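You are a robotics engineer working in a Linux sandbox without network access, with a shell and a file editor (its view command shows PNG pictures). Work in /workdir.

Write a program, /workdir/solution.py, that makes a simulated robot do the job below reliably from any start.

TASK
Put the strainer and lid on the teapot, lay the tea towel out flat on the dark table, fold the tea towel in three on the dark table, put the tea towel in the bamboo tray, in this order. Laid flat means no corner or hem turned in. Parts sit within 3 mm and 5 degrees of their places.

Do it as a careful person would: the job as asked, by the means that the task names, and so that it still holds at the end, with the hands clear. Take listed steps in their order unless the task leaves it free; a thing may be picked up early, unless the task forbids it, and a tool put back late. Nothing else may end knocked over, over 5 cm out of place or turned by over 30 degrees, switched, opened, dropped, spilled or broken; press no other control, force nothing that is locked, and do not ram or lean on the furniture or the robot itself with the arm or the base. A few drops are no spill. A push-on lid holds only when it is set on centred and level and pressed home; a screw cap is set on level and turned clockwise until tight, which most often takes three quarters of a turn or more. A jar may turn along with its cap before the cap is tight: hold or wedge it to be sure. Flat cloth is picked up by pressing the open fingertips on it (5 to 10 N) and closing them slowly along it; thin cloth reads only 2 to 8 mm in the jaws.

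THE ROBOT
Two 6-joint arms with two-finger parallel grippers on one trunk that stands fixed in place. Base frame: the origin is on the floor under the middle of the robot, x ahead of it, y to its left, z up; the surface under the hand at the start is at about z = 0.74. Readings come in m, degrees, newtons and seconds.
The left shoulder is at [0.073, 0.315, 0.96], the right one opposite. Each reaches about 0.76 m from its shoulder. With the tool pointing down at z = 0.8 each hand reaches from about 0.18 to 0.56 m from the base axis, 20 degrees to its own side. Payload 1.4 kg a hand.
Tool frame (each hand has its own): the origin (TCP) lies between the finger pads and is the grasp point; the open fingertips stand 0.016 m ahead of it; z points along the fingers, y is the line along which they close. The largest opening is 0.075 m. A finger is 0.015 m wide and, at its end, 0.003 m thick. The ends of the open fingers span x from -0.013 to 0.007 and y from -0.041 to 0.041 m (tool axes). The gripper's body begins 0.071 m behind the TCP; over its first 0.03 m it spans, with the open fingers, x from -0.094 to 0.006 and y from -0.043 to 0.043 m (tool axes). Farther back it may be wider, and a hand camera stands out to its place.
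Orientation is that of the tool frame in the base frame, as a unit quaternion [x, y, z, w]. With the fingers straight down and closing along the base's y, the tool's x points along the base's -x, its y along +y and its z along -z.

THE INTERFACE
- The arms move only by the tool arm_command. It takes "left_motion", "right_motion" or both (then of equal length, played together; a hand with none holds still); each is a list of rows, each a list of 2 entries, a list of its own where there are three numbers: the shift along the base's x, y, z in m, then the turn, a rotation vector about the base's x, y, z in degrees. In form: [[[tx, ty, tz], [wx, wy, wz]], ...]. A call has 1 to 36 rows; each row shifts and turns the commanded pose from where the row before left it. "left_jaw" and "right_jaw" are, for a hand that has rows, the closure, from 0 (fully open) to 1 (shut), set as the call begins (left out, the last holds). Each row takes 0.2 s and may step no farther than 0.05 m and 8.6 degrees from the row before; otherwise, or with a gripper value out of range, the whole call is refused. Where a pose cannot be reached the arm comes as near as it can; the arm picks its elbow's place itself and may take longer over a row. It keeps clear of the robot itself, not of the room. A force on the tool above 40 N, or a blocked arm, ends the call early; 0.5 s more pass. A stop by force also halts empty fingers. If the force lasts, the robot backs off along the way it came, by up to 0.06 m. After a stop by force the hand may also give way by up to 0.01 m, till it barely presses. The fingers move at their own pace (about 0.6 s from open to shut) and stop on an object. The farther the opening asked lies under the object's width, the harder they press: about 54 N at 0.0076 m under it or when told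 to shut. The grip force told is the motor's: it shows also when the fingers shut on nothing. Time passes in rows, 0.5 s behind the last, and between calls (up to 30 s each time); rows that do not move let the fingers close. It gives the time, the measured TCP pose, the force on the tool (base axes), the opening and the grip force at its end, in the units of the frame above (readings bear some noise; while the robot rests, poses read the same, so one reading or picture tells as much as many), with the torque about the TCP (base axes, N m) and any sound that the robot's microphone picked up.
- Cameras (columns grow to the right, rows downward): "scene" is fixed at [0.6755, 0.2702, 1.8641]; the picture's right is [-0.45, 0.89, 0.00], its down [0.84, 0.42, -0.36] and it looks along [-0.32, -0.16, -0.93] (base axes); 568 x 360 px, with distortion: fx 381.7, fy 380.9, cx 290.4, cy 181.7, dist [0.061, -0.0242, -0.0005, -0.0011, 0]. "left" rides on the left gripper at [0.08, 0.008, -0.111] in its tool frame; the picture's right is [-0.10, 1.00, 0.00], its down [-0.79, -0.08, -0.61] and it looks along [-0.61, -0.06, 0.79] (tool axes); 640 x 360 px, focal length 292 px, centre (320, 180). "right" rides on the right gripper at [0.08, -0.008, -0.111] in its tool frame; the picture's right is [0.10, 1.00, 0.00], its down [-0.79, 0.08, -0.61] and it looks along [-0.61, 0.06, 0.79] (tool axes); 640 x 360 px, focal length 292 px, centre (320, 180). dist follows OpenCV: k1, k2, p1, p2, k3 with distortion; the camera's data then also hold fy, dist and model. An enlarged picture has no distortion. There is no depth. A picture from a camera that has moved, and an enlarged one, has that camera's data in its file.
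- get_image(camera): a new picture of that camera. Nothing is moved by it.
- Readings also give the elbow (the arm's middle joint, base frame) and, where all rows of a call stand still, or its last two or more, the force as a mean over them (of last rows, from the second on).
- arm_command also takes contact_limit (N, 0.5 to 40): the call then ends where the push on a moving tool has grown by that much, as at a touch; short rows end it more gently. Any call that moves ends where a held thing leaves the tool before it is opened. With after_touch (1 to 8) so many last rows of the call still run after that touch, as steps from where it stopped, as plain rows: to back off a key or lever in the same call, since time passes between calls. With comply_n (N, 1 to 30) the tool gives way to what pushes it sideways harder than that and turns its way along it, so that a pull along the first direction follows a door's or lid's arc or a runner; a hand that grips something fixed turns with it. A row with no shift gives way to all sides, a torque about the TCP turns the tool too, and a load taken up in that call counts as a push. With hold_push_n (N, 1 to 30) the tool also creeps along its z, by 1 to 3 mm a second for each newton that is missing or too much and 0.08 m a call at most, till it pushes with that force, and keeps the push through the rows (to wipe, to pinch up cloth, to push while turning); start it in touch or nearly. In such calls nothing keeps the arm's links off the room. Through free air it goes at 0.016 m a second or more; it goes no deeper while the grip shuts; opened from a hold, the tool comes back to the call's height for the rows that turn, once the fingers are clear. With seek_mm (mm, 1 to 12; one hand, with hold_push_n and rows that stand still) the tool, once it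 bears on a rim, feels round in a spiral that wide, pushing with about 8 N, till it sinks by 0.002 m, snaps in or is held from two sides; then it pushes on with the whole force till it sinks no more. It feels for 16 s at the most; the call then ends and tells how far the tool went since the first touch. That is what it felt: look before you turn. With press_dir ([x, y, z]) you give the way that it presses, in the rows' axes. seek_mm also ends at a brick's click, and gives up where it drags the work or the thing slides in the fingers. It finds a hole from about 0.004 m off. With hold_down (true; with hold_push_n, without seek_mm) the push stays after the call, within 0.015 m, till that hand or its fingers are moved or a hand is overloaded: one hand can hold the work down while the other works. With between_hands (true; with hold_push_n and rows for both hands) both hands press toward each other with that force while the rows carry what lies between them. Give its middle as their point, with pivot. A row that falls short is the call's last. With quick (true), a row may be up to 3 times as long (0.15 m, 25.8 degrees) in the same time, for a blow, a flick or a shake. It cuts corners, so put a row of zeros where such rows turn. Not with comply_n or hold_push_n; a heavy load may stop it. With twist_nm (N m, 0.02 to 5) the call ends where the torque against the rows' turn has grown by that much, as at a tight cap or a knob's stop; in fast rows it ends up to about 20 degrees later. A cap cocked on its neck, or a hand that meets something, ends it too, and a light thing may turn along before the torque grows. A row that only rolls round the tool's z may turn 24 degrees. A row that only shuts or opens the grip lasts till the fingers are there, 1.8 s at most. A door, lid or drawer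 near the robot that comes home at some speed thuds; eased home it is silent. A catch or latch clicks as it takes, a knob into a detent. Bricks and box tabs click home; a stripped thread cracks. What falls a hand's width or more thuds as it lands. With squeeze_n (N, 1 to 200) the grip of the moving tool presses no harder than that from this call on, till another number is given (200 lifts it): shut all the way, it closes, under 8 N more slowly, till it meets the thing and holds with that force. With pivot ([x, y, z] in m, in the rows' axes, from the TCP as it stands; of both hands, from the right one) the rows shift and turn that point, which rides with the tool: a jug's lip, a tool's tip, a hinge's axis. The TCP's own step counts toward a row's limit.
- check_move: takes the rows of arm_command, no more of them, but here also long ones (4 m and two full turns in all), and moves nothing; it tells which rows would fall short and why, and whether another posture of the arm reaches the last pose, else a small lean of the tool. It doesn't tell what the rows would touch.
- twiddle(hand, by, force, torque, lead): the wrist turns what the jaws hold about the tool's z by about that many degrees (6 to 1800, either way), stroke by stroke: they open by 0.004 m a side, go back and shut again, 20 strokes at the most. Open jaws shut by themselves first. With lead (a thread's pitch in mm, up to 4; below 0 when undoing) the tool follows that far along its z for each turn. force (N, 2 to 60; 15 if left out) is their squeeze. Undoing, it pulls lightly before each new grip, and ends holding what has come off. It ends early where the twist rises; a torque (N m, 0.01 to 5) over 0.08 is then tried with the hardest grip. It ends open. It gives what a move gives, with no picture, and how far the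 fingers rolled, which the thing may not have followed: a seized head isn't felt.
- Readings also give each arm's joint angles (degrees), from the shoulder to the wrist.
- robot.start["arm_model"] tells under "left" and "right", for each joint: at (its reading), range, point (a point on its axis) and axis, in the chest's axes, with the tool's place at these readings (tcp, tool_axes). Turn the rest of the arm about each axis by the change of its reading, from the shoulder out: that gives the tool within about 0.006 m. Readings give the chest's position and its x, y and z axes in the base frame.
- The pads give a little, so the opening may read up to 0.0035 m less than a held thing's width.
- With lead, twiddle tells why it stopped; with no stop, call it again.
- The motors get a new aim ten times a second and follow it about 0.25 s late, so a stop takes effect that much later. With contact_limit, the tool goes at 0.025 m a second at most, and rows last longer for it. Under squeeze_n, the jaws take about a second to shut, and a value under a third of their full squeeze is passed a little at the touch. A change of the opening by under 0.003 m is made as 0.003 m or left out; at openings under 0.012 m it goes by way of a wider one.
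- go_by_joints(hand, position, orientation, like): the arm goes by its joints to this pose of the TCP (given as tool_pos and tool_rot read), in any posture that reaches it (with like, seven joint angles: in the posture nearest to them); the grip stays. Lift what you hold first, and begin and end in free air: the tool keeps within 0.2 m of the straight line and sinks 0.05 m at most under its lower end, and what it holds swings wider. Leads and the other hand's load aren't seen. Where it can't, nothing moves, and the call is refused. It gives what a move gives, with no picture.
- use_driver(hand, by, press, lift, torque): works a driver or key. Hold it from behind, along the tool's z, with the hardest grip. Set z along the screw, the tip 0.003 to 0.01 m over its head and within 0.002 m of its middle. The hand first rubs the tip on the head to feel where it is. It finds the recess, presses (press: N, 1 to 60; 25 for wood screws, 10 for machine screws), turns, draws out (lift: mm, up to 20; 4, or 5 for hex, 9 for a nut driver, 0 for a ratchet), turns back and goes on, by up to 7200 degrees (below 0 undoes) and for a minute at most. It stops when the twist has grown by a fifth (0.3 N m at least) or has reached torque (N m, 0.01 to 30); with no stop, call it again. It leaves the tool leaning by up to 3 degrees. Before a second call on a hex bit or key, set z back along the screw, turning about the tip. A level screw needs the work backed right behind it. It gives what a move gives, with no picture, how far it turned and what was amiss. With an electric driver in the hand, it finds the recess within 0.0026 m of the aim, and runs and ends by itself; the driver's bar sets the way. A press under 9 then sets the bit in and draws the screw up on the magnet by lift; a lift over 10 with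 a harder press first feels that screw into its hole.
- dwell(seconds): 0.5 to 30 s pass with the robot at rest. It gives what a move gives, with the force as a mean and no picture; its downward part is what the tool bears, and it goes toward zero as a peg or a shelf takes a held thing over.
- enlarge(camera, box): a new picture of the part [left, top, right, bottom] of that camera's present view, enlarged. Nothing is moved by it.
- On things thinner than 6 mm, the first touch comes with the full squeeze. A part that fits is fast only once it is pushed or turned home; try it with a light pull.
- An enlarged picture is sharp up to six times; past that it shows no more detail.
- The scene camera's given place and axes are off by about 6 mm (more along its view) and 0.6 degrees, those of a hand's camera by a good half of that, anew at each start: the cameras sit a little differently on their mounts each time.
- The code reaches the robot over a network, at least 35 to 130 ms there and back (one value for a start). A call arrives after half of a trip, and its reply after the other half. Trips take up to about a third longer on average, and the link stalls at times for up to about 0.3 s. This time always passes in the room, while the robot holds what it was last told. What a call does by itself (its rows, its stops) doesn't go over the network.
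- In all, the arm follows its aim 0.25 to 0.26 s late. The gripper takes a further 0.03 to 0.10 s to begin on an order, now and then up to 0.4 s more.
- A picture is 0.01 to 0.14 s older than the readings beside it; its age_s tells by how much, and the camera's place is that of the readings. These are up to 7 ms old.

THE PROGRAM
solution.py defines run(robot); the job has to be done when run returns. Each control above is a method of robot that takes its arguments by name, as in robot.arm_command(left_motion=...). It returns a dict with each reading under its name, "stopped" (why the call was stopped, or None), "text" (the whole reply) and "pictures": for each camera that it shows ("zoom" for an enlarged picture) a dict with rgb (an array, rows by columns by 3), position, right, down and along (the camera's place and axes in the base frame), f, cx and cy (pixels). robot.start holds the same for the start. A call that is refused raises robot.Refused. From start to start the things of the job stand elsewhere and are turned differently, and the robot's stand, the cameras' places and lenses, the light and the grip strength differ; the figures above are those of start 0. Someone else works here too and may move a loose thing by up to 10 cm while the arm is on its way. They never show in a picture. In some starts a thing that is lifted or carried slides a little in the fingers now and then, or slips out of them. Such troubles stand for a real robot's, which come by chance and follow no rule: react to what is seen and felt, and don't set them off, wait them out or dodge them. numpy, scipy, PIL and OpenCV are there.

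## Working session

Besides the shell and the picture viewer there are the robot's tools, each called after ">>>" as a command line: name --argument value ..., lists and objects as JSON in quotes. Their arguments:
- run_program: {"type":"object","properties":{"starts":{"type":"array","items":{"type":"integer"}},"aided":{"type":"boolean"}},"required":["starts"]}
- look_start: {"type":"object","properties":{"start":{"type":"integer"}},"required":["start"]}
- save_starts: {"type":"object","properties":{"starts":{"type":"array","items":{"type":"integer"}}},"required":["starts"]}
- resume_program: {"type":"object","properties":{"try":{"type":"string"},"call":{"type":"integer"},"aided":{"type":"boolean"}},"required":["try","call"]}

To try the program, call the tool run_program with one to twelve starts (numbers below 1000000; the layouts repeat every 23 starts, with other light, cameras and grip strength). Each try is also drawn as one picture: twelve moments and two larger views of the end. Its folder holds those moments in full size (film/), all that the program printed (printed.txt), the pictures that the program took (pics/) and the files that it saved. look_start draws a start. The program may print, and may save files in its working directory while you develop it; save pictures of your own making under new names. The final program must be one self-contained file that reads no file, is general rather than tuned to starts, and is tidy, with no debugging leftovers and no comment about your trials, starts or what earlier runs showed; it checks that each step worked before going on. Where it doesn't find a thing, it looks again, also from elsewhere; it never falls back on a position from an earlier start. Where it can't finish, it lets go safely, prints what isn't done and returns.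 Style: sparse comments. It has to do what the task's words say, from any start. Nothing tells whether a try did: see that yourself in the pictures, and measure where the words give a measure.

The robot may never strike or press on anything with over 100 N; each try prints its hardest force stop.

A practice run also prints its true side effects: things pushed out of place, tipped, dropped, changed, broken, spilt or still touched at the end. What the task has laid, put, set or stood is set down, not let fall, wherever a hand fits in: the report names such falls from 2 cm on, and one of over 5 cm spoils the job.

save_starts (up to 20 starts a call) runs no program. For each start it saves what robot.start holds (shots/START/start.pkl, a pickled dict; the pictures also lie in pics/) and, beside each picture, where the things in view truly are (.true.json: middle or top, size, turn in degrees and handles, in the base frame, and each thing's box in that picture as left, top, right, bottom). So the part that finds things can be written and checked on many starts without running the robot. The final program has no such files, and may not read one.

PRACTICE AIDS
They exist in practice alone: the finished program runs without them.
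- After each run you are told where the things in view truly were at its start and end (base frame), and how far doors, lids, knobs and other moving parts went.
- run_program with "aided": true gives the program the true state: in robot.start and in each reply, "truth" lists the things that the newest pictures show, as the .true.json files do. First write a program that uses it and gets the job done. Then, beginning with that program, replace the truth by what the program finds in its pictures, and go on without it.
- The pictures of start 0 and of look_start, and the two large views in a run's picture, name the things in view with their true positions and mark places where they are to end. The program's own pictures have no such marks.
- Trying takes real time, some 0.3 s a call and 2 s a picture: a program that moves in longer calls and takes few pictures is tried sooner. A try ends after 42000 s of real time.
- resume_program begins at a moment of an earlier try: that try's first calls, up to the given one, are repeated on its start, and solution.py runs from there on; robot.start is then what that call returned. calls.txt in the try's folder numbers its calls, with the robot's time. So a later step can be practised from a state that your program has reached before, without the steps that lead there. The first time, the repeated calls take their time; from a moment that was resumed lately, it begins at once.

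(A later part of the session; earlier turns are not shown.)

View /workdir/tmp/m.png

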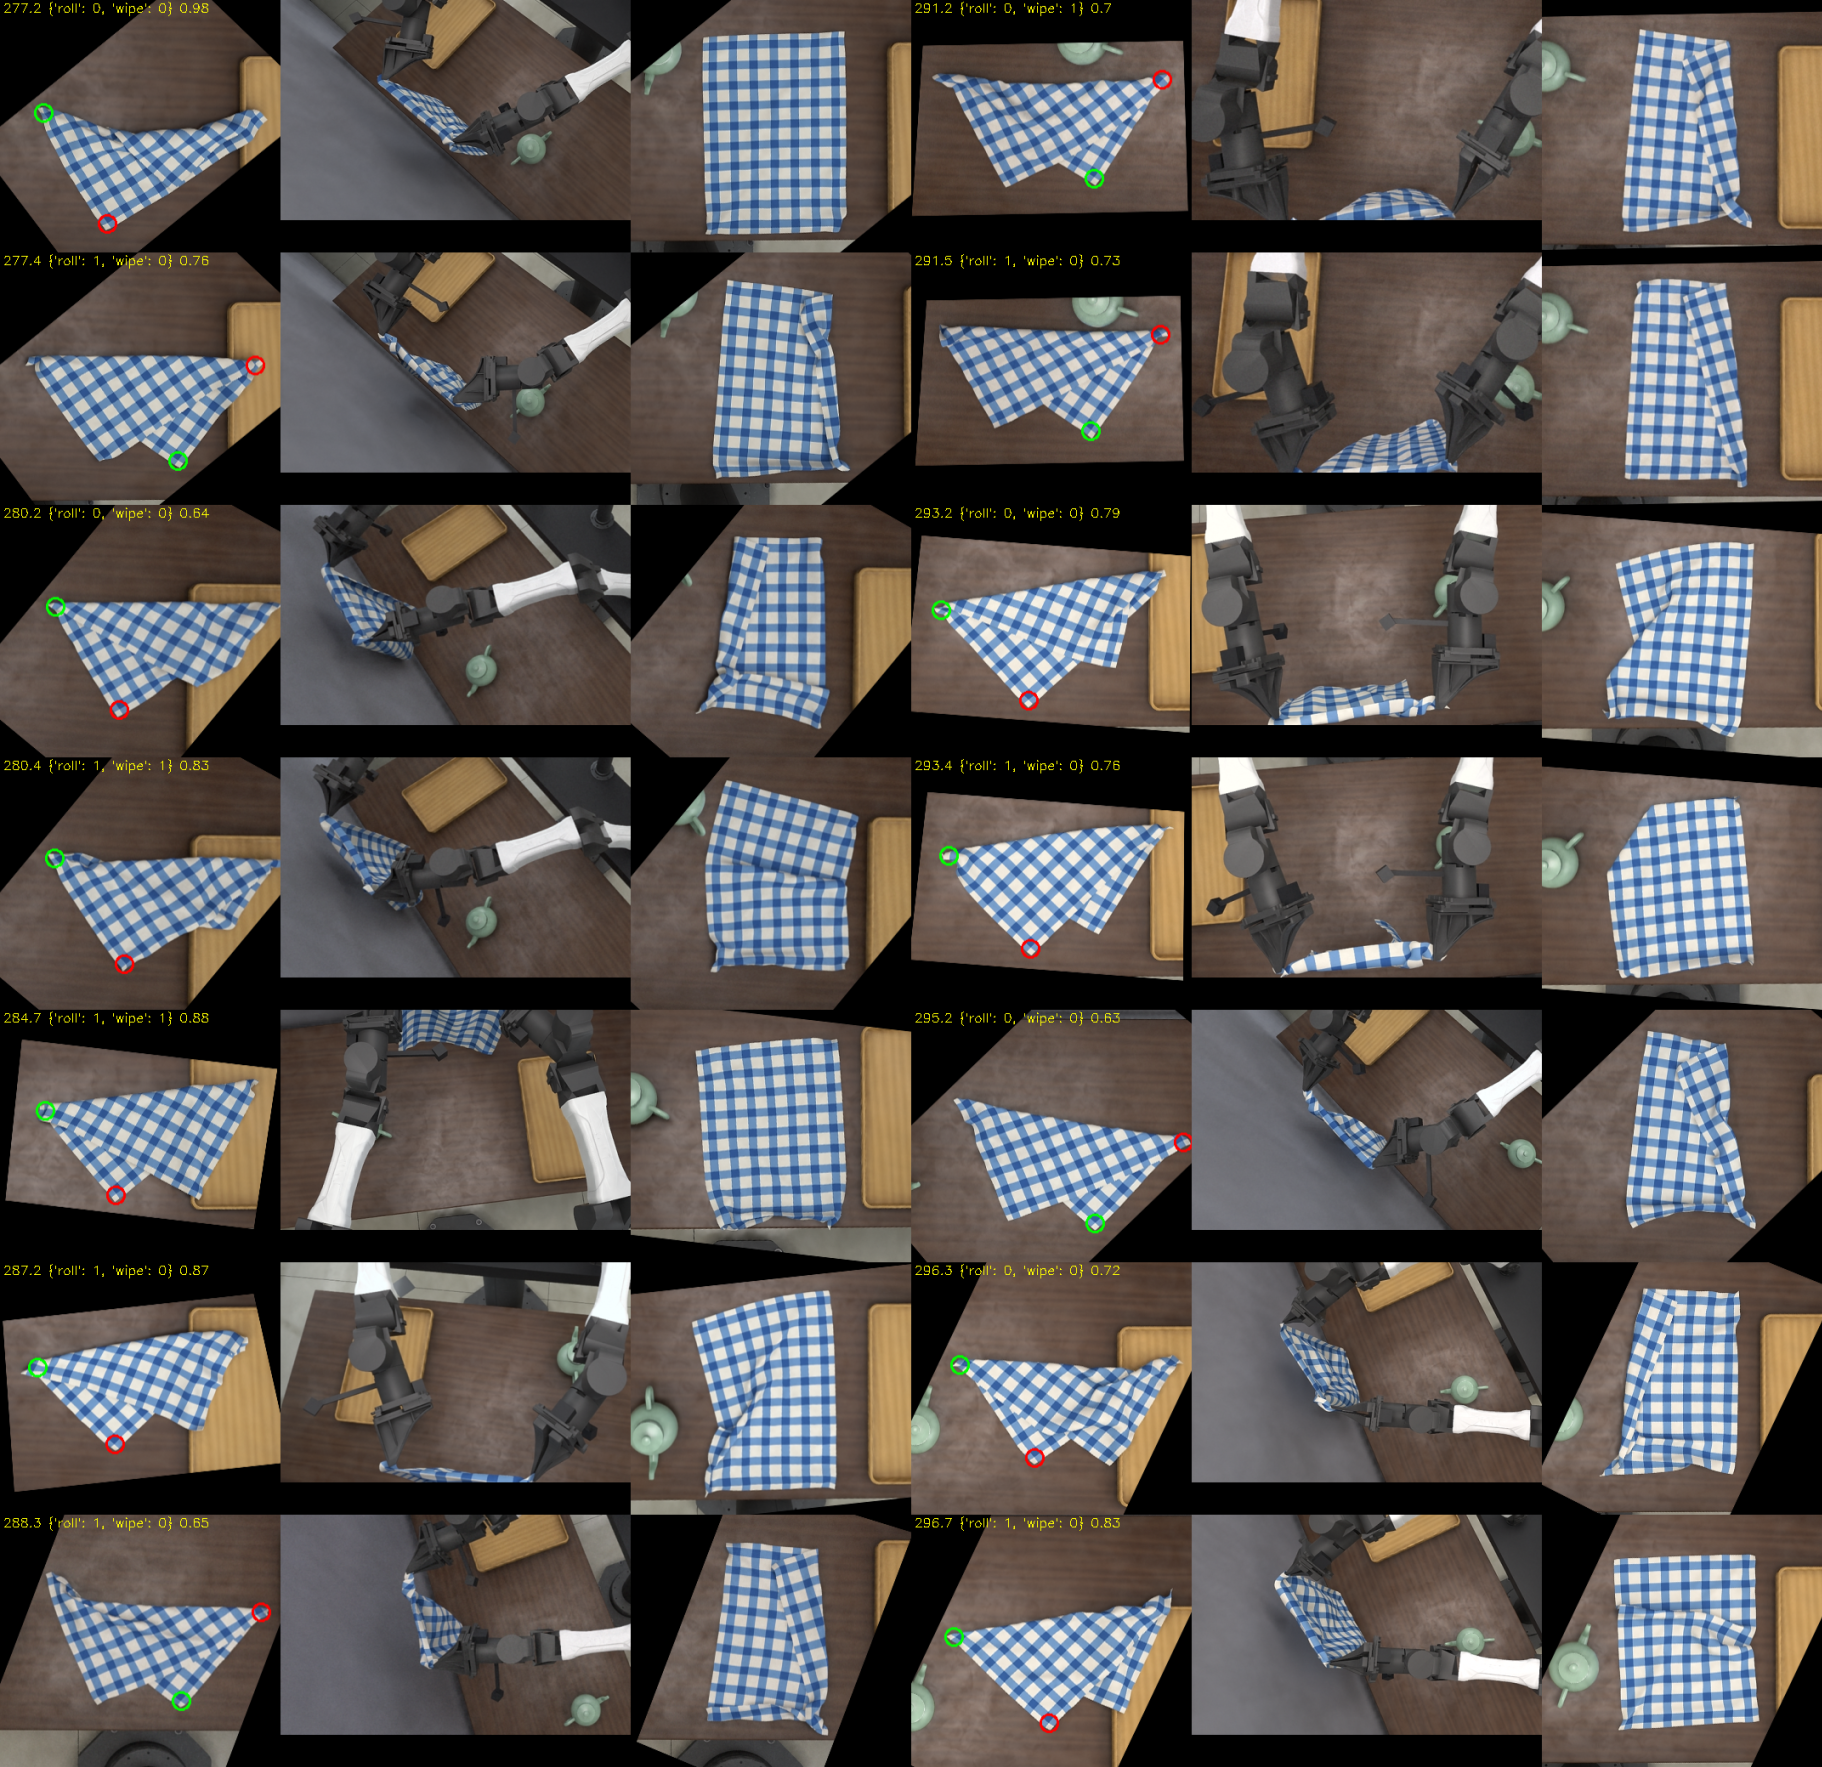

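```bash
cd /workdir && wc -l src/*.py && ls
```

```text
  202 src/a_base.py
  194 src/b_see.py
  189 src/c_rig.py
  218 src/d_room.py
  135 src/e_round.py
  118 src/e_shape.py
  314 src/f_teapot.py
  429 src/f_towel.py
   31 src/z_run.py
 1830 total
build.py
dev.py
ed.py
exp
lg.sh
mont.py
pics
runs
sheet.py
shots
solution.py
src
start0
t1.py
t10.py
t11.py
t12.py
t13.py
t14.py
t15.py
t16.py
t17.py
t18.py
t19.py
t2.py
t20.py
t21.py
t22.py
t23.py
t24.py
t25.py
t26.py
t27.py
t28.py
t29.py
t3.py
t30.py
t31.py
t32.py
t33.py
t34.py
t35.py
t36.py
t37.py
t38.py
t39.py
t4.py
t40.py
t41.py
t42.py
t43.py
t44.py
t45.py
t46.py
t47.py
t48.py
t49.py
t5.py
t50.py
t51.py
t52.py
t53.py
t54.py
t55.py
t56.py
t57.py
t58.py
t59.py
t6.py
t60.py
t7.py
t8.py
t9.py
t_ik.py
tags.py
tmp
```

```bash
cd /workdir && sed -n 1,420p src/f_towel.py
```

```text
class Towel:
    """Spreads, folds and stows the towel."""

    STEPS = "lay the tea towel out flat", "fold the tea towel in three", "put the tea towel in the tray"
    HOVER = TABLE + 0.12
    LET_GO = 0.04
    THIRD = 0.133
    # Ways to pinch: how far in, the angle between the fingers' line and the way in, and the closure to begin with.
    FLAT = (0.017, 90, 0.3), (0.017, 65, 0.5), (0.014, 45, 0.5), (0.015, 90, 0.5)
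    BUNCHED = (0.015, 90, 0.5), (0.027, 90, 0.4), (0.012, 0, 0.5), (0.02, 60, 0.3)
    LAYERED = (0.026, 90, 0), (0.026, 0, 0), (0.026, 90, 0), (0.026, 0, 0)

    def __init__(self, rig, room, planner):
        self.rig, self.room, self.planner = rig, room, planner
        self.grips, self.corners, self.missed, self.done = {}, {}, [], []
        self.stage, self.luck = 0, np.random.default_rng(1)

    def find(self):
        """The towel as it lies, with the hands out of the way; it looks again with them elsewhere."""
        for way in range(3):
            self.planner.park(way=way)
            if shape := self.look():
                return shape
        raise Failure("the tea towel is not to be seen")

    def look(self):
        whole = self.rig.look("scene")
        if not self.grips:
            self.room.survey(whole)
        grid = Grid([0.05, -0.9], [0.95, 0.9], 0.004)
        blue = whole.sample(Colours(whole.rgb, 0.6).blue.astype(np.float32), grid.points()) > 0.5
        parts = blobs(morph(morph(blue, cv2.MORPH_CLOSE, 5), cv2.MORPH_OPEN, 2), 200)
        if not parts:
            return None
        cells = grid.place(np.argwhere(morph(parts[0], cv2.MORPH_DILATE, 10)))
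        view = self.rig.close_up("scene", np.c_[cells, np.full(len(cells), TABLE)])
        shape = Shape(view, Grid(cells.min(0), cells.max(0), 0.001))
        return shape if shape.area > 0.005 else None

    def ways(self, pick, hand):
        """Ways for a hand to pinch its corner: a place, the line along which the fingers close, and their closure."""
        c = pick[hand]
        side = np.sign(left_of(c.inward) @ (pick[OTHER[hand]].tip - c.tip)) if len(pick) == 2 else 1
        return [(c.tip + inset * c.inward, heading(bearing(c.inward) + side * angle), closure)
                for inset, angle, closure in (self.FLAT if c.flat else self.BUNCHED)]

    def press(self, spots, rots, force):
        """Sets open fingertips on the cloth and leans on them; returns the hands that got there."""
        rig = self.rig

        def pose(h, z):
            floor = TABLE + 0.006 * (self.room.off_tray(spots[h][0]) < 0)
            return at(spots[h][0], floor + z) - TIP * rots[h][:, 2], rots[h]

        def pressed(h):
            pos, rot = pose(h, -0.006)
            return pos - rig.arms[h].give(pos, rot, force * UP), rot

        rig.move({h: [pose(h, 0.022)] for h in spots}, step=0.04, jaws={h: spot[2] for h, spot in spots.items()})
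        rig.settle(spots)
        hands = [h for h in spots if norm(rig.tip(h)[:2] - spots[h][0]) < 0.015]
        if hands and rig.move({h: [pose(h, 0), pressed(h)] for h in hands}, step=0.008) and len(hands) == 2:
            for h in hands:
                rig.move({h: [pressed(h)]}, step=0.008)
        return hands

    def pinch(self, pick, ways=None, slack=30.0, least=(0.00135, 0.0008), force=6):
        """Pinches the cloth up at each hand's corner, trying its ways in turn; lets go if one hand has no luck."""
        rig, spots, down = self.rig, {}, False
        self.corners, rounds = pick, list(zip(*(ways or self.ways(pick, h) for h in pick)))
        for tries in rounds:
            hands = [h for h in pick if h not in self.grips]
            spots.update({h: way for h, way in zip(pick, tries) if h in hands})
            rots, cost = self.planner.grips(spots, slack)
            if cost > 12:
                continue
            if down:
                rig.move({h: [(rig.pos(h) + 0.015 * UP, rig.rot(h))] for h in hands}, step=0.04)
            elif self.planner.travel({h: (at(spots[h][0], self.HOVER), rots[h]) for h in hands}, jaws={h: spots[h][2] for h in hands}):
                for h in hands:
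                    rig.sight(h)
            else:
                break
            down = True
            if hands := self.press({h: spots[h] for h in hands}, rots, force):
                rig.jaws(dict.fromkeys(hands, 1), rows=2)
            self.grips.update({h: rots[h] for h in hands if rig.width(h) >= least[tries is rounds[-1]]})
            if len(self.grips) == len(pick):
                self.missed = []
                return True
        self.missed += [c.tip for h, c in pick.items() if h not in self.grips]
        if down:
            self.grips = rots
            self.release()
        return False

    def holds(self):
        return all(self.rig.width(h) > 0.0005 for h in self.grips)

    def release(self, closure=0.3):
        hands, self.grips = list(self.grips), {}
        self.rig.jaws(dict.fromkeys(hands, closure))
        self.rig.settle(hands)
        self.rig.shift({h: 0.05 * UP for h in hands}, step=0.025)

    def carry(self, tips, ends, **options):
        """Takes the held cloth along a path, going on after a stop unless it has slipped."""
        for _ in range(3):
            stopped = self.planner.follow(tips, ends, **options)
            if not self.holds():
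                raise Mishap
            gaps = np.max([norm(np.array(points) - self.rig.tip(h)) for h, points in tips.items()], 0)
            if not stopped or gaps[-1] < 0.02:
                return
            tips = {h: points[min(gaps.argmin() + 1, len(points) - 1):] for h, points in tips.items()}
        if gaps[-1] > 0.05:
            raise Mishap

    def put_down(self):
        """Lays down whatever is still held, trailing it out if it hangs from one of two hands."""
        rig = self.rig
        lost = [h for h in self.grips if rig.width(h) <= 0.0005]
        self.grips = {h: rot for h, rot in self.grips.items() if h not in lost}
        if lost:
            self.planner.park(lost)
        if lost and self.grips:
            with contextlib.suppress(Mishap):
                self.trail_out(*self.grips)
        if self.grips and self.holds():
            spots = self.plot(list(self.grips), 0.2 * (len(self.grips) - 1), 0.2, 0.2, 0.1, range(-90, 91, 30))[0]
            self.planner.follow({h: [at(p, max(rig.tip(h)[2], TABLE + 0.1)), at(p, TABLE + 0.02)] for h, p in spots.items()}, self.grips)
        if self.grips:
            self.release()

    def stretch(self):
        """Draws the hands apart until the cloth is taut, eases off, and returns its span."""
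        rig = self.rig
        rig.settle()
        while self.holds():
            line = rig.tip("left") - rig.tip("right")
            lag = (rig.aim["left"][0] - rig.aim["right"][0] - rig.reading("left")[0] + rig.reading("right")[0]) @ unit(line)
            if lag > 0.026:
                by = unit(line) * (lag - 0.004) / 2
                rig.shift({"left": -by, "right": by})
                rig.settle()
            if lag > 0.026 or norm(line) > 0.42 or rig.shift({h: SIDE[h] * 0.018 * unit(line) for h in HANDS}):
                return norm(rig.tip("left") - rig.tip("right"))
        raise Mishap

    def reach(self, hand, spot, most=0.52):
        radius = norm(spot - self.rig.arms[hand].base)
        return (over(radius, most, 0.06) + over(radius, most - 0.2, 0.5) + over(-radius, -0.25, 0.06)
                + over(-spot[..., 0], -0.275, 0.025))

    def access(self, hand, spot):
        """The cost of pinching or letting go at a place; far out the hand leans, and needs room behind it."""
        room, out = self.room, spot - self.rig.arms[hand].base
        behind = spot - unit(out) * np.interp(norm(out), [0.42, 0.56], [0, 0.12])[..., None]
        crowding = over(-room.off_things(spot), -0.07, 0.04) + np.minimum(over(-room.off_things(behind), -0.05, 0.022), 1.5)
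        return (self.reach(hand, spot) + crowding
                + over(-abs(room.off_tray(spot)), -0.03, 0.025) + over(-room.on_table(spot), -0.02, 0.012))

    def strain(self, pick):
        """The cost of the hands' turns for a pick, in the easier of two ways."""
        return min(self.planner.grips({h: self.ways(pick, h)[k] for h in pick})[1] + k for k in (0, 2))

    def plots(self, hands, span, run, width, border, angles, extra=None, taper=0.0):
        """Places to lay hanging cloth, the best first: the cost, the hands' last places and the way in which it trails."""
        room = self.room
        x, y, angle = np.meshgrid(room.near + np.arange(0.025, 0.43, 0.015), np.arange(-0.6, 0.61, 0.015), list(angles))
        middle, trail = np.c_[x.ravel(), y.ravel()], heading(angle.ravel())
        across = left_of(trail) * np.sign(trail[:, :1])
        spots = {h: middle + SIDE[h] * span / 2 * across for h in hands}
        cost = sum(self.access(h, p) + self.reach(h, p + trail * run, 0.7) for h, p in spots.items())
        for spot, radius, _ in room.solids():
            a, b = dot(spot - middle, trail), dot(spot - middle, across)
            gap = np.hypot(np.maximum(abs(a - run / 2) - run / 2, 0), np.maximum(abs(b) - width / 2, 0)) - radius
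            cost = cost + over(-gap, -0.04, 0.025)
        keep = np.argsort(cost)[:8000]
        spots, trail = {h: p[keep] for h, p in spots.items()}, trail[keep]
        cover = [(a * run, b * (width - 2 * a * taper)) for a in np.linspace(0, 1, 9) for b in np.linspace(-0.5, 0.5, 5)]
        cloth = middle[keep, None] + np.array(cover) @ np.stack([trail, across[keep]], 1)
        cost = cost[keep] + over(-room.on_table(cloth).min(1), -border, 0.015) + (extra(spots, trail, room.off_tray(cloth)) if extra else 0)
        return ((cost[k], {h: p[k] for h, p in spots.items()}, trail[k]) for k in np.argsort(cost))

    def plot(self, *terms):
        return next(self.plots(*terms))[1:]

    def far_reach(self, spots, shift):
        """The cost of holding the towel high up, a shift away from the hands' places."""
        return sum(over(norm(p + shift - self.rig.arms[h].base), 0.73, 0.012) + over((p + shift)[..., 0], self.room.far - 0.05, 0.012)
                   for h, p in spots.items())

    def flat_plot(self, span):
        """The place for laying the towel flat by a short hem."""
        def extra(spots, trail, tray):
            return ((1 - trail[:, 0]) / 0.04 + over(-tray.min(1), -0.04, 0.02) + 0.15 * self.far_reach(spots, 0.445 * trail)
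                    + sum(over(-p[:, 0], -0.29, 0.025) for p in spots.values()))

        return self.plot(HANDS, span, 0.4, 0.3, 0.04, range(-20, 21, 4), extra)

    def interim_plot(self, span, run, border, angles, peak):
        """A place from which a short hem, between one held corner and a peak (inward, along), is easy to take next."""
        def picks(spots, trail):
            for h, taker in itertools.product(HANDS, HANDS):
                inward = unit(spots[OTHER[h]] - spots[h])
                hem = peak[0] * inward + peak[1] * trail
                square = unit(peak[1] * inward - peak[0] * trail)
                yield {taker: Corner(spots[h], unit(unit(hem) + square), 1, not peak[0]),
                       OTHER[taker]: Corner(spots[h] + hem, unit(square - unit(hem)), 1, True)}

        def burden(pick):
            return sum(self.access(h, c.tip) + over(-self.planner.off_arm(h, c.tip, pick[OTHER[h]].tip), -0.23, 0.03)
                       for h, c in pick.items())

        def extra(spots, trail, tray):
            return np.min([burden(pick) for pick in picks(spots, trail)], 0) + (tray < 0).mean(1)

        best = (np.inf,)
        for cost, spots, trail in itertools.islice(self.plots(HANDS, span, run, span + 0.03, border, angles, extra, peak[0]), 0, 160, 4):
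            if cost + 2 > best[0]:
                break
            best = min(best, (cost + self.strain(min(picks(spots, trail), key=burden)), spots, trail), key=lambda plot: plot[0])
        return best[1:]

    def turned(self, inward):
        """The hands' turns that keep each pinch as it was made when the way into the cloth changes."""
        return {h: turn([0, 0, bearing(inward[h]) - bearing(self.corners[h].inward)]) @ rot for h, rot in self.grips.items()}

    def sweep(self, spots, trail, way, ends, **options):
        """Carries the cloth through points given by distance along the trail and height."""
        self.carry({h: [at(p + trail * a, TABLE + z) for a, z in way] for h, p in spots.items()}, ends, **options)

    def lay(self, spots, trail, length, drag, ends, floor=0.0):
        """Lowers hanging cloth while drawing it along, and lets go."""
        self.sweep(spots, trail, [(length + drag, length + 0.03 + floor)], ends)
        self.rig.call("dwell", seconds=0.8)
        way = np.array([(length + drag - 0.08, length - 0.03), (drag + 0.07, 0.07), (0.03, 0.04), (0, 0.008)])
        self.sweep(spots, trail, way + [0, floor], ends, step=0.04)
        self.release()

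    def lay_flat(self, span):
        """Takes the towel, hanging by a short hem, out as far as the arms reach and lays it back toward the robot."""
        spots, trail = self.flat_plot(span)
        runs = np.arange(0.39, 0.461, 0.005)
        run = max(runs[self.far_reach(spots, trail * runs[:, None]) < 0.5], default=0.39)
        roll, wipe = self.variant('roll', (0, 55)), self.variant('wipe', (0, 1))
        hung = self.turned({h: heading(bearing(trail) - SIDE[h] * (45 + roll)) for h in HANDS})
        ends = self.turned({h: trail - SIDE[h] * left_of(trail) for h in HANDS})
        ends = {h: turn(15 * at(left_of(trail), 0)) @ rot for h, rot in ends.items()}
        middle = (spots["left"] + spots["right"]) / 2
        rocks = [(0.17, 0.47, 20), (0.26, 0.47, -20), (run - 0.1, 0.46, 0), (run, 0.43, 0)]
        self.carry({h: [at(middle + a * trail, TABLE + z) + SIDE[h] * span / 2 * tilted(90 - slant, bearing(trail) + 90)
                        for a, z, slant in rocks] for h in HANDS}, hung, ease=3)
        self.snap('hung')
        way = np.array([(0.85, 0.385), (0.6, 0.3), (0.31, 0.2), (0.11, 0.1), (0, self.LET_GO)]) * [run, 1]
        self.sweep(spots, trail, way, ends, step=0.04, ease=2)
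        if wipe:
            self.sweep(spots, trail, [(0, 0.015), (0.022, 0.01), (0, 0.03)], ends, step=0.015)
        self.snap('low')
        self.release()

    def trail_out(self, hand):
        """Hangs the towel by one corner and trails it out on the table."""
        def extra(spots, trail, tray):
            tail = spots[hand] + trail * 0.48
            return self.access(OTHER[hand], tail) + self.reach(hand, tail, 0.61) + 0.5 * (tray < 0).mean(1)

        spots, trail = self.plot([hand], 0, 0.5, 0.2, 0.05, -SIDE[hand] * np.arange(45, 136, 15), extra)
        ends, tip = self.turned({hand: trail}), self.rig.tip(hand)
        start = spots[hand] + trail * 0.5
        self.carry({hand: [at(tip, max(tip[2], TABLE + 0.15)), at((tip[:2] + start) / 2, TABLE + 0.45)]}, ends)
        self.lay(spots, trail, 0.47, 0.03, ends)

    def spread(self):
        """Hangs the towel between the two held corners, feels which they are, and lays it down."""
        apart = min(norm(self.corners["left"].tip - self.corners["right"].tip) - 0.05, 0.38)
        spots, trail = self.flat_plot(min(apart, 0.27))
        middle = (spots["left"] + spots["right"]) / 2 + 0.1 * trail
        self.carry({h: [at(self.rig.tip(h), TABLE + 0.1), at(middle + [0, SIDE[h] * apart / 2], TABLE + 0.44)] for h in HANDS},
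                   self.turned({h: [0.8, -SIDE[h]] for h in HANDS}))
        span = self.stretch()
        if span < 0.33:
            self.lay_flat(span)
        elif span < 0.415:
            spots, trail = self.interim_plot(span, 0.37, 0.06, range(-50, 51, 10), (0, 0.27))
            self.lay(spots, trail, 0.29, 0.08, self.turned({h: trail - SIDE[h] * left_of(trail) for h in HANDS}), 0.025)
        else:
            spots, trail = self.interim_plot(span, 0.26, 0.015, range(140, 221, 10), (0.15, 0.22))
            self.lay(spots, trail, 0.23, 0.11, self.turned({h: SIDE[h] * left_of(trail) for h in HANDS}))

    def worth(self, shape, a, b):
        """How much hanging the towel between a left and a right corner should open it."""
        apart, trust = norm(a.tip - b.tip), a.trust * b.trust
        behind = (shape.cells - a.tip) @ left_of(unit(a.tip - b.tip))
        astride = np.interp(min((behind > 0.02).sum(), (behind < -0.02).sum()) * shape.grid.cell ** 2, [0.0003, 0.0015], [0, 1])
        crumpled = np.interp(shape.area, [0.048, 0.058], [1, 0])
        if apart > 0.44:
            return trust * (0.2 + 0.5 * max(crumpled, astride))
        if apart > 0.33:
            return trust * (0.1 + 0.65 * max(crumpled, astride * (shape.area < 0.064)))
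        if shape.area > 0.095 and not (a.flat and b.flat):
            worth = 0.25
        elif 0.245 < apart < 0.32 and shape.hemmed(a, b):
            worth = 1.6 if a.flat and b.flat else 1.2 * min(trust / 0.7, 1)
        else:
            short = np.interp(apart, [0.19, 0.245, 0.25], [0.4 * crumpled, crumpled, 1])
            worth = trust * short * (1 - 0.7 * astride * (1 - crumpled))
        return worth * np.interp(behind.mean(), [0, 0.06], [1, 0.45])

    def options(self, shape):
        """Corners for one hand or for both, with their worth."""
        corners = shape.corners()
        corners = [c._replace(trust=max(c.trust, 0.8)) if any(norm(c.tip - d.tip) > 0.44 for d in corners) else c for c in corners]
        if shape.area > 0.085:
            corners = [c for c in corners if c.trust > 0.6]
            corners += [c for c in shape.box_corners() if all(norm(c.tip - d.tip) > 0.03 for d in corners)]
        extent = norm(shape.hull - shape.middle).max()
        for h in HANDS:
            edge = shape.outline[self.access(h, shape.outline).argmin()]
            for c in corners + [Corner(edge, unit(shape.about(edge, 0.04).mean(0) - edge), 0, False)]:
                worth = 0.14 * c.trust + 0.18 * (norm(c.tip - shape.middle) / extent) ** 2
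                yield worth * np.interp(shape.area, [0.035, 0.06], [1, 0.35]), {h: c}
        for a, b in itertools.permutations(corners, 2):
            if shape.area > 0.027 and norm(a.tip - b.tip) > 0.19 and a.tip[1] > b.tip[1] - 0.08:
                yield self.worth(shape, a, b), {"left": a, "right": b}

    @staticmethod
    def kind(pick):
        """One corner, or two that span a short hem, a long hem or a diagonal."""
        return int(np.digitize(norm(np.ptp([c.tip for c in pick.values()], axis=0)), [0.1, 0.33, 0.44]))

    def choose(self, shape):
        """The most promising corners; a kind of step that was just repeated counts for less."""
        def merit(worth, pick):
            repeats = len(list(itertools.takewhile(self.kind(pick).__eq__, self.done[::-1])))
            burden = sum(0.2 * self.access(h, c.tip + 0.015 * c.inward) + 0.7 * sum(norm(c.tip - p) < 0.04 for p in self.missed)
                         for h, c in pick.items())
            return np.log(worth + 1e-4) - 0.5 * repeats - burden + self.luck.normal(0, 0.07)

        options = sorted(((merit(*option), option[1]) for option in self.options(shape)), key=lambda o: -o[0])[:10]
        return max(options, key=lambda o: o[0] - (self.strain(o[1]) / 8) ** 2)[1]

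    def open_up(self, shape):
        pick = self.choose(shape)
        if self.pinch(pick):
            self.done.append(self.kind(pick))
            self.spread() if len(pick) == 2 else self.trail_out(*pick)

    def fold(self, shape):
        """Lifts the near hem and lays the towel back and forth in three layers."""
        axis = shape.box()[1]
        corners = {h: Corner(tip, unit(axis - SIDE[h] * left_of(axis)), 1, True) for h, tip in shape.ends(-axis).items()}
        if not self.pinch(corners):
            return
        half = norm(corners["left"].tip - corners["right"].tip) / 2 - 0.014
        middle = (corners["left"].tip + corners["right"].tip) / 2 + 0.011 * axis
        middle = middle + axis * (max(self.room.near, 0.25) + 0.02 - middle[0])
        self.sweep({h: middle + SIDE[h] * half * left_of(axis) for h in HANDS}, axis, [(0.01, 0.06), (0, 0.245)], self.grips, step=0.035)
        shape = self.look()
        if shape is None:
            raise Mishap
        far = shape.ends(axis)
        across = unit(far["left"] - far["right"])
        if abs(norm(far["left"] - far["right"]) - 0.29) > 0.03:
            raise Mishap
        hem = {h: (far["left"] + far["right"]) / 2 + SIDE[h] * half * across for h in HANDS}
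        way = [(self.THIRD - 0.01, 0.255), (-0.02, 0.115), (0.02, 0.1), (self.THIRD - 0.04, 0.045), (self.THIRD - 0.011, 0.018)]
        self.sweep(hem, left_of(across), way, self.grips, step=0.03)
        self.release()

    def lies_ready(self, shape):
        """Whether flat cloth lies free on the table, with its near hem within reach of both hands."""
        room, axis = self.room, shape.box()[1]
        free = min(room.on_table(shape.hull).min(), room.off_tray(shape.outline).min(), room.off_things(shape.outline).min())
        return free > 0 and axis[0] > 0.9 and all(self.access(h, tip + 0.012 * axis) < 2.5 for h, tip in shape.ends(-axis).items())

    def folded(self, shape, fill=0.87):
        _, _, length, width = shape.box()
        return 0.265 < length < 0.325 and 0.122 < width < 0.168 and shape.area > fill * length * width

    def stowed(self, shape):
        return self.folded(shape, 0.8) and self.room.off_tray(shape.hull).max() < 0.002

    def stow(self, shape):
        """Hangs the folded towel by all layers of one end and lays it along the tray."""
        middle, axis, length, _ = shape.box()
        axis = axis * np.sign(axis[1])
        end = Corner(middle - axis * length / 2, axis, 1, False)
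        ways = self.variant('stow', (self.LAYERED, self.LAYERED[::-1], ((0.022, 90, 0.3),) + self.LAYERED))
        ways = [(end.tip + inset * axis, heading(bearing(axis) + angle), closure) for inset, angle, closure in ways]
        if not self.pinch({"right": end}, ways, 12, (0.0068, 0.0068), 9):
            return
        self.snap('pinched')
        centre, trail, _ = self.room.tray
        spots, ends = {"right": centre - 0.125 * trail}, self.turned({"right": trail})
        self.carry({"right": [at(end.tip + 0.035 * axis, TABLE + 0.1), at(end.tip + 0.075 * axis, TABLE + 0.32)]}, self.grips, step=0.035)
        self.sweep(spots, trail, [(0.34, 0.32)], ends)
        self.rig.call("dwell", seconds=0.8)
        self.snap('hung')
        self.sweep(spots, trail, [(0.34, 0.28), (0.24, 0.225), (0.12, 0.13), (0.04, 0.05), (0, 0.012)], ends, step=0.03)
        self.snap('low')
        if self.variant('smooth', (0, 1)):
            self.rig.shift({"right": -0.02 * UP}, step=0.01)
        self.release(0)

    def finish(self, seconds):
        """Does whichever step the towel's state calls for, until it lies folded in the tray."""
        end, tried_fold = self.rig.state["t"] + seconds, False
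        while self.rig.state["t"] < end:
            shape = self.find()
            try:
                if tried_fold and self.stowed(shape):
                    self.stage = 3
                    return
                if tried_fold and self.folded(shape):
                    self.stage = 2
                    self.stow(shape)
```

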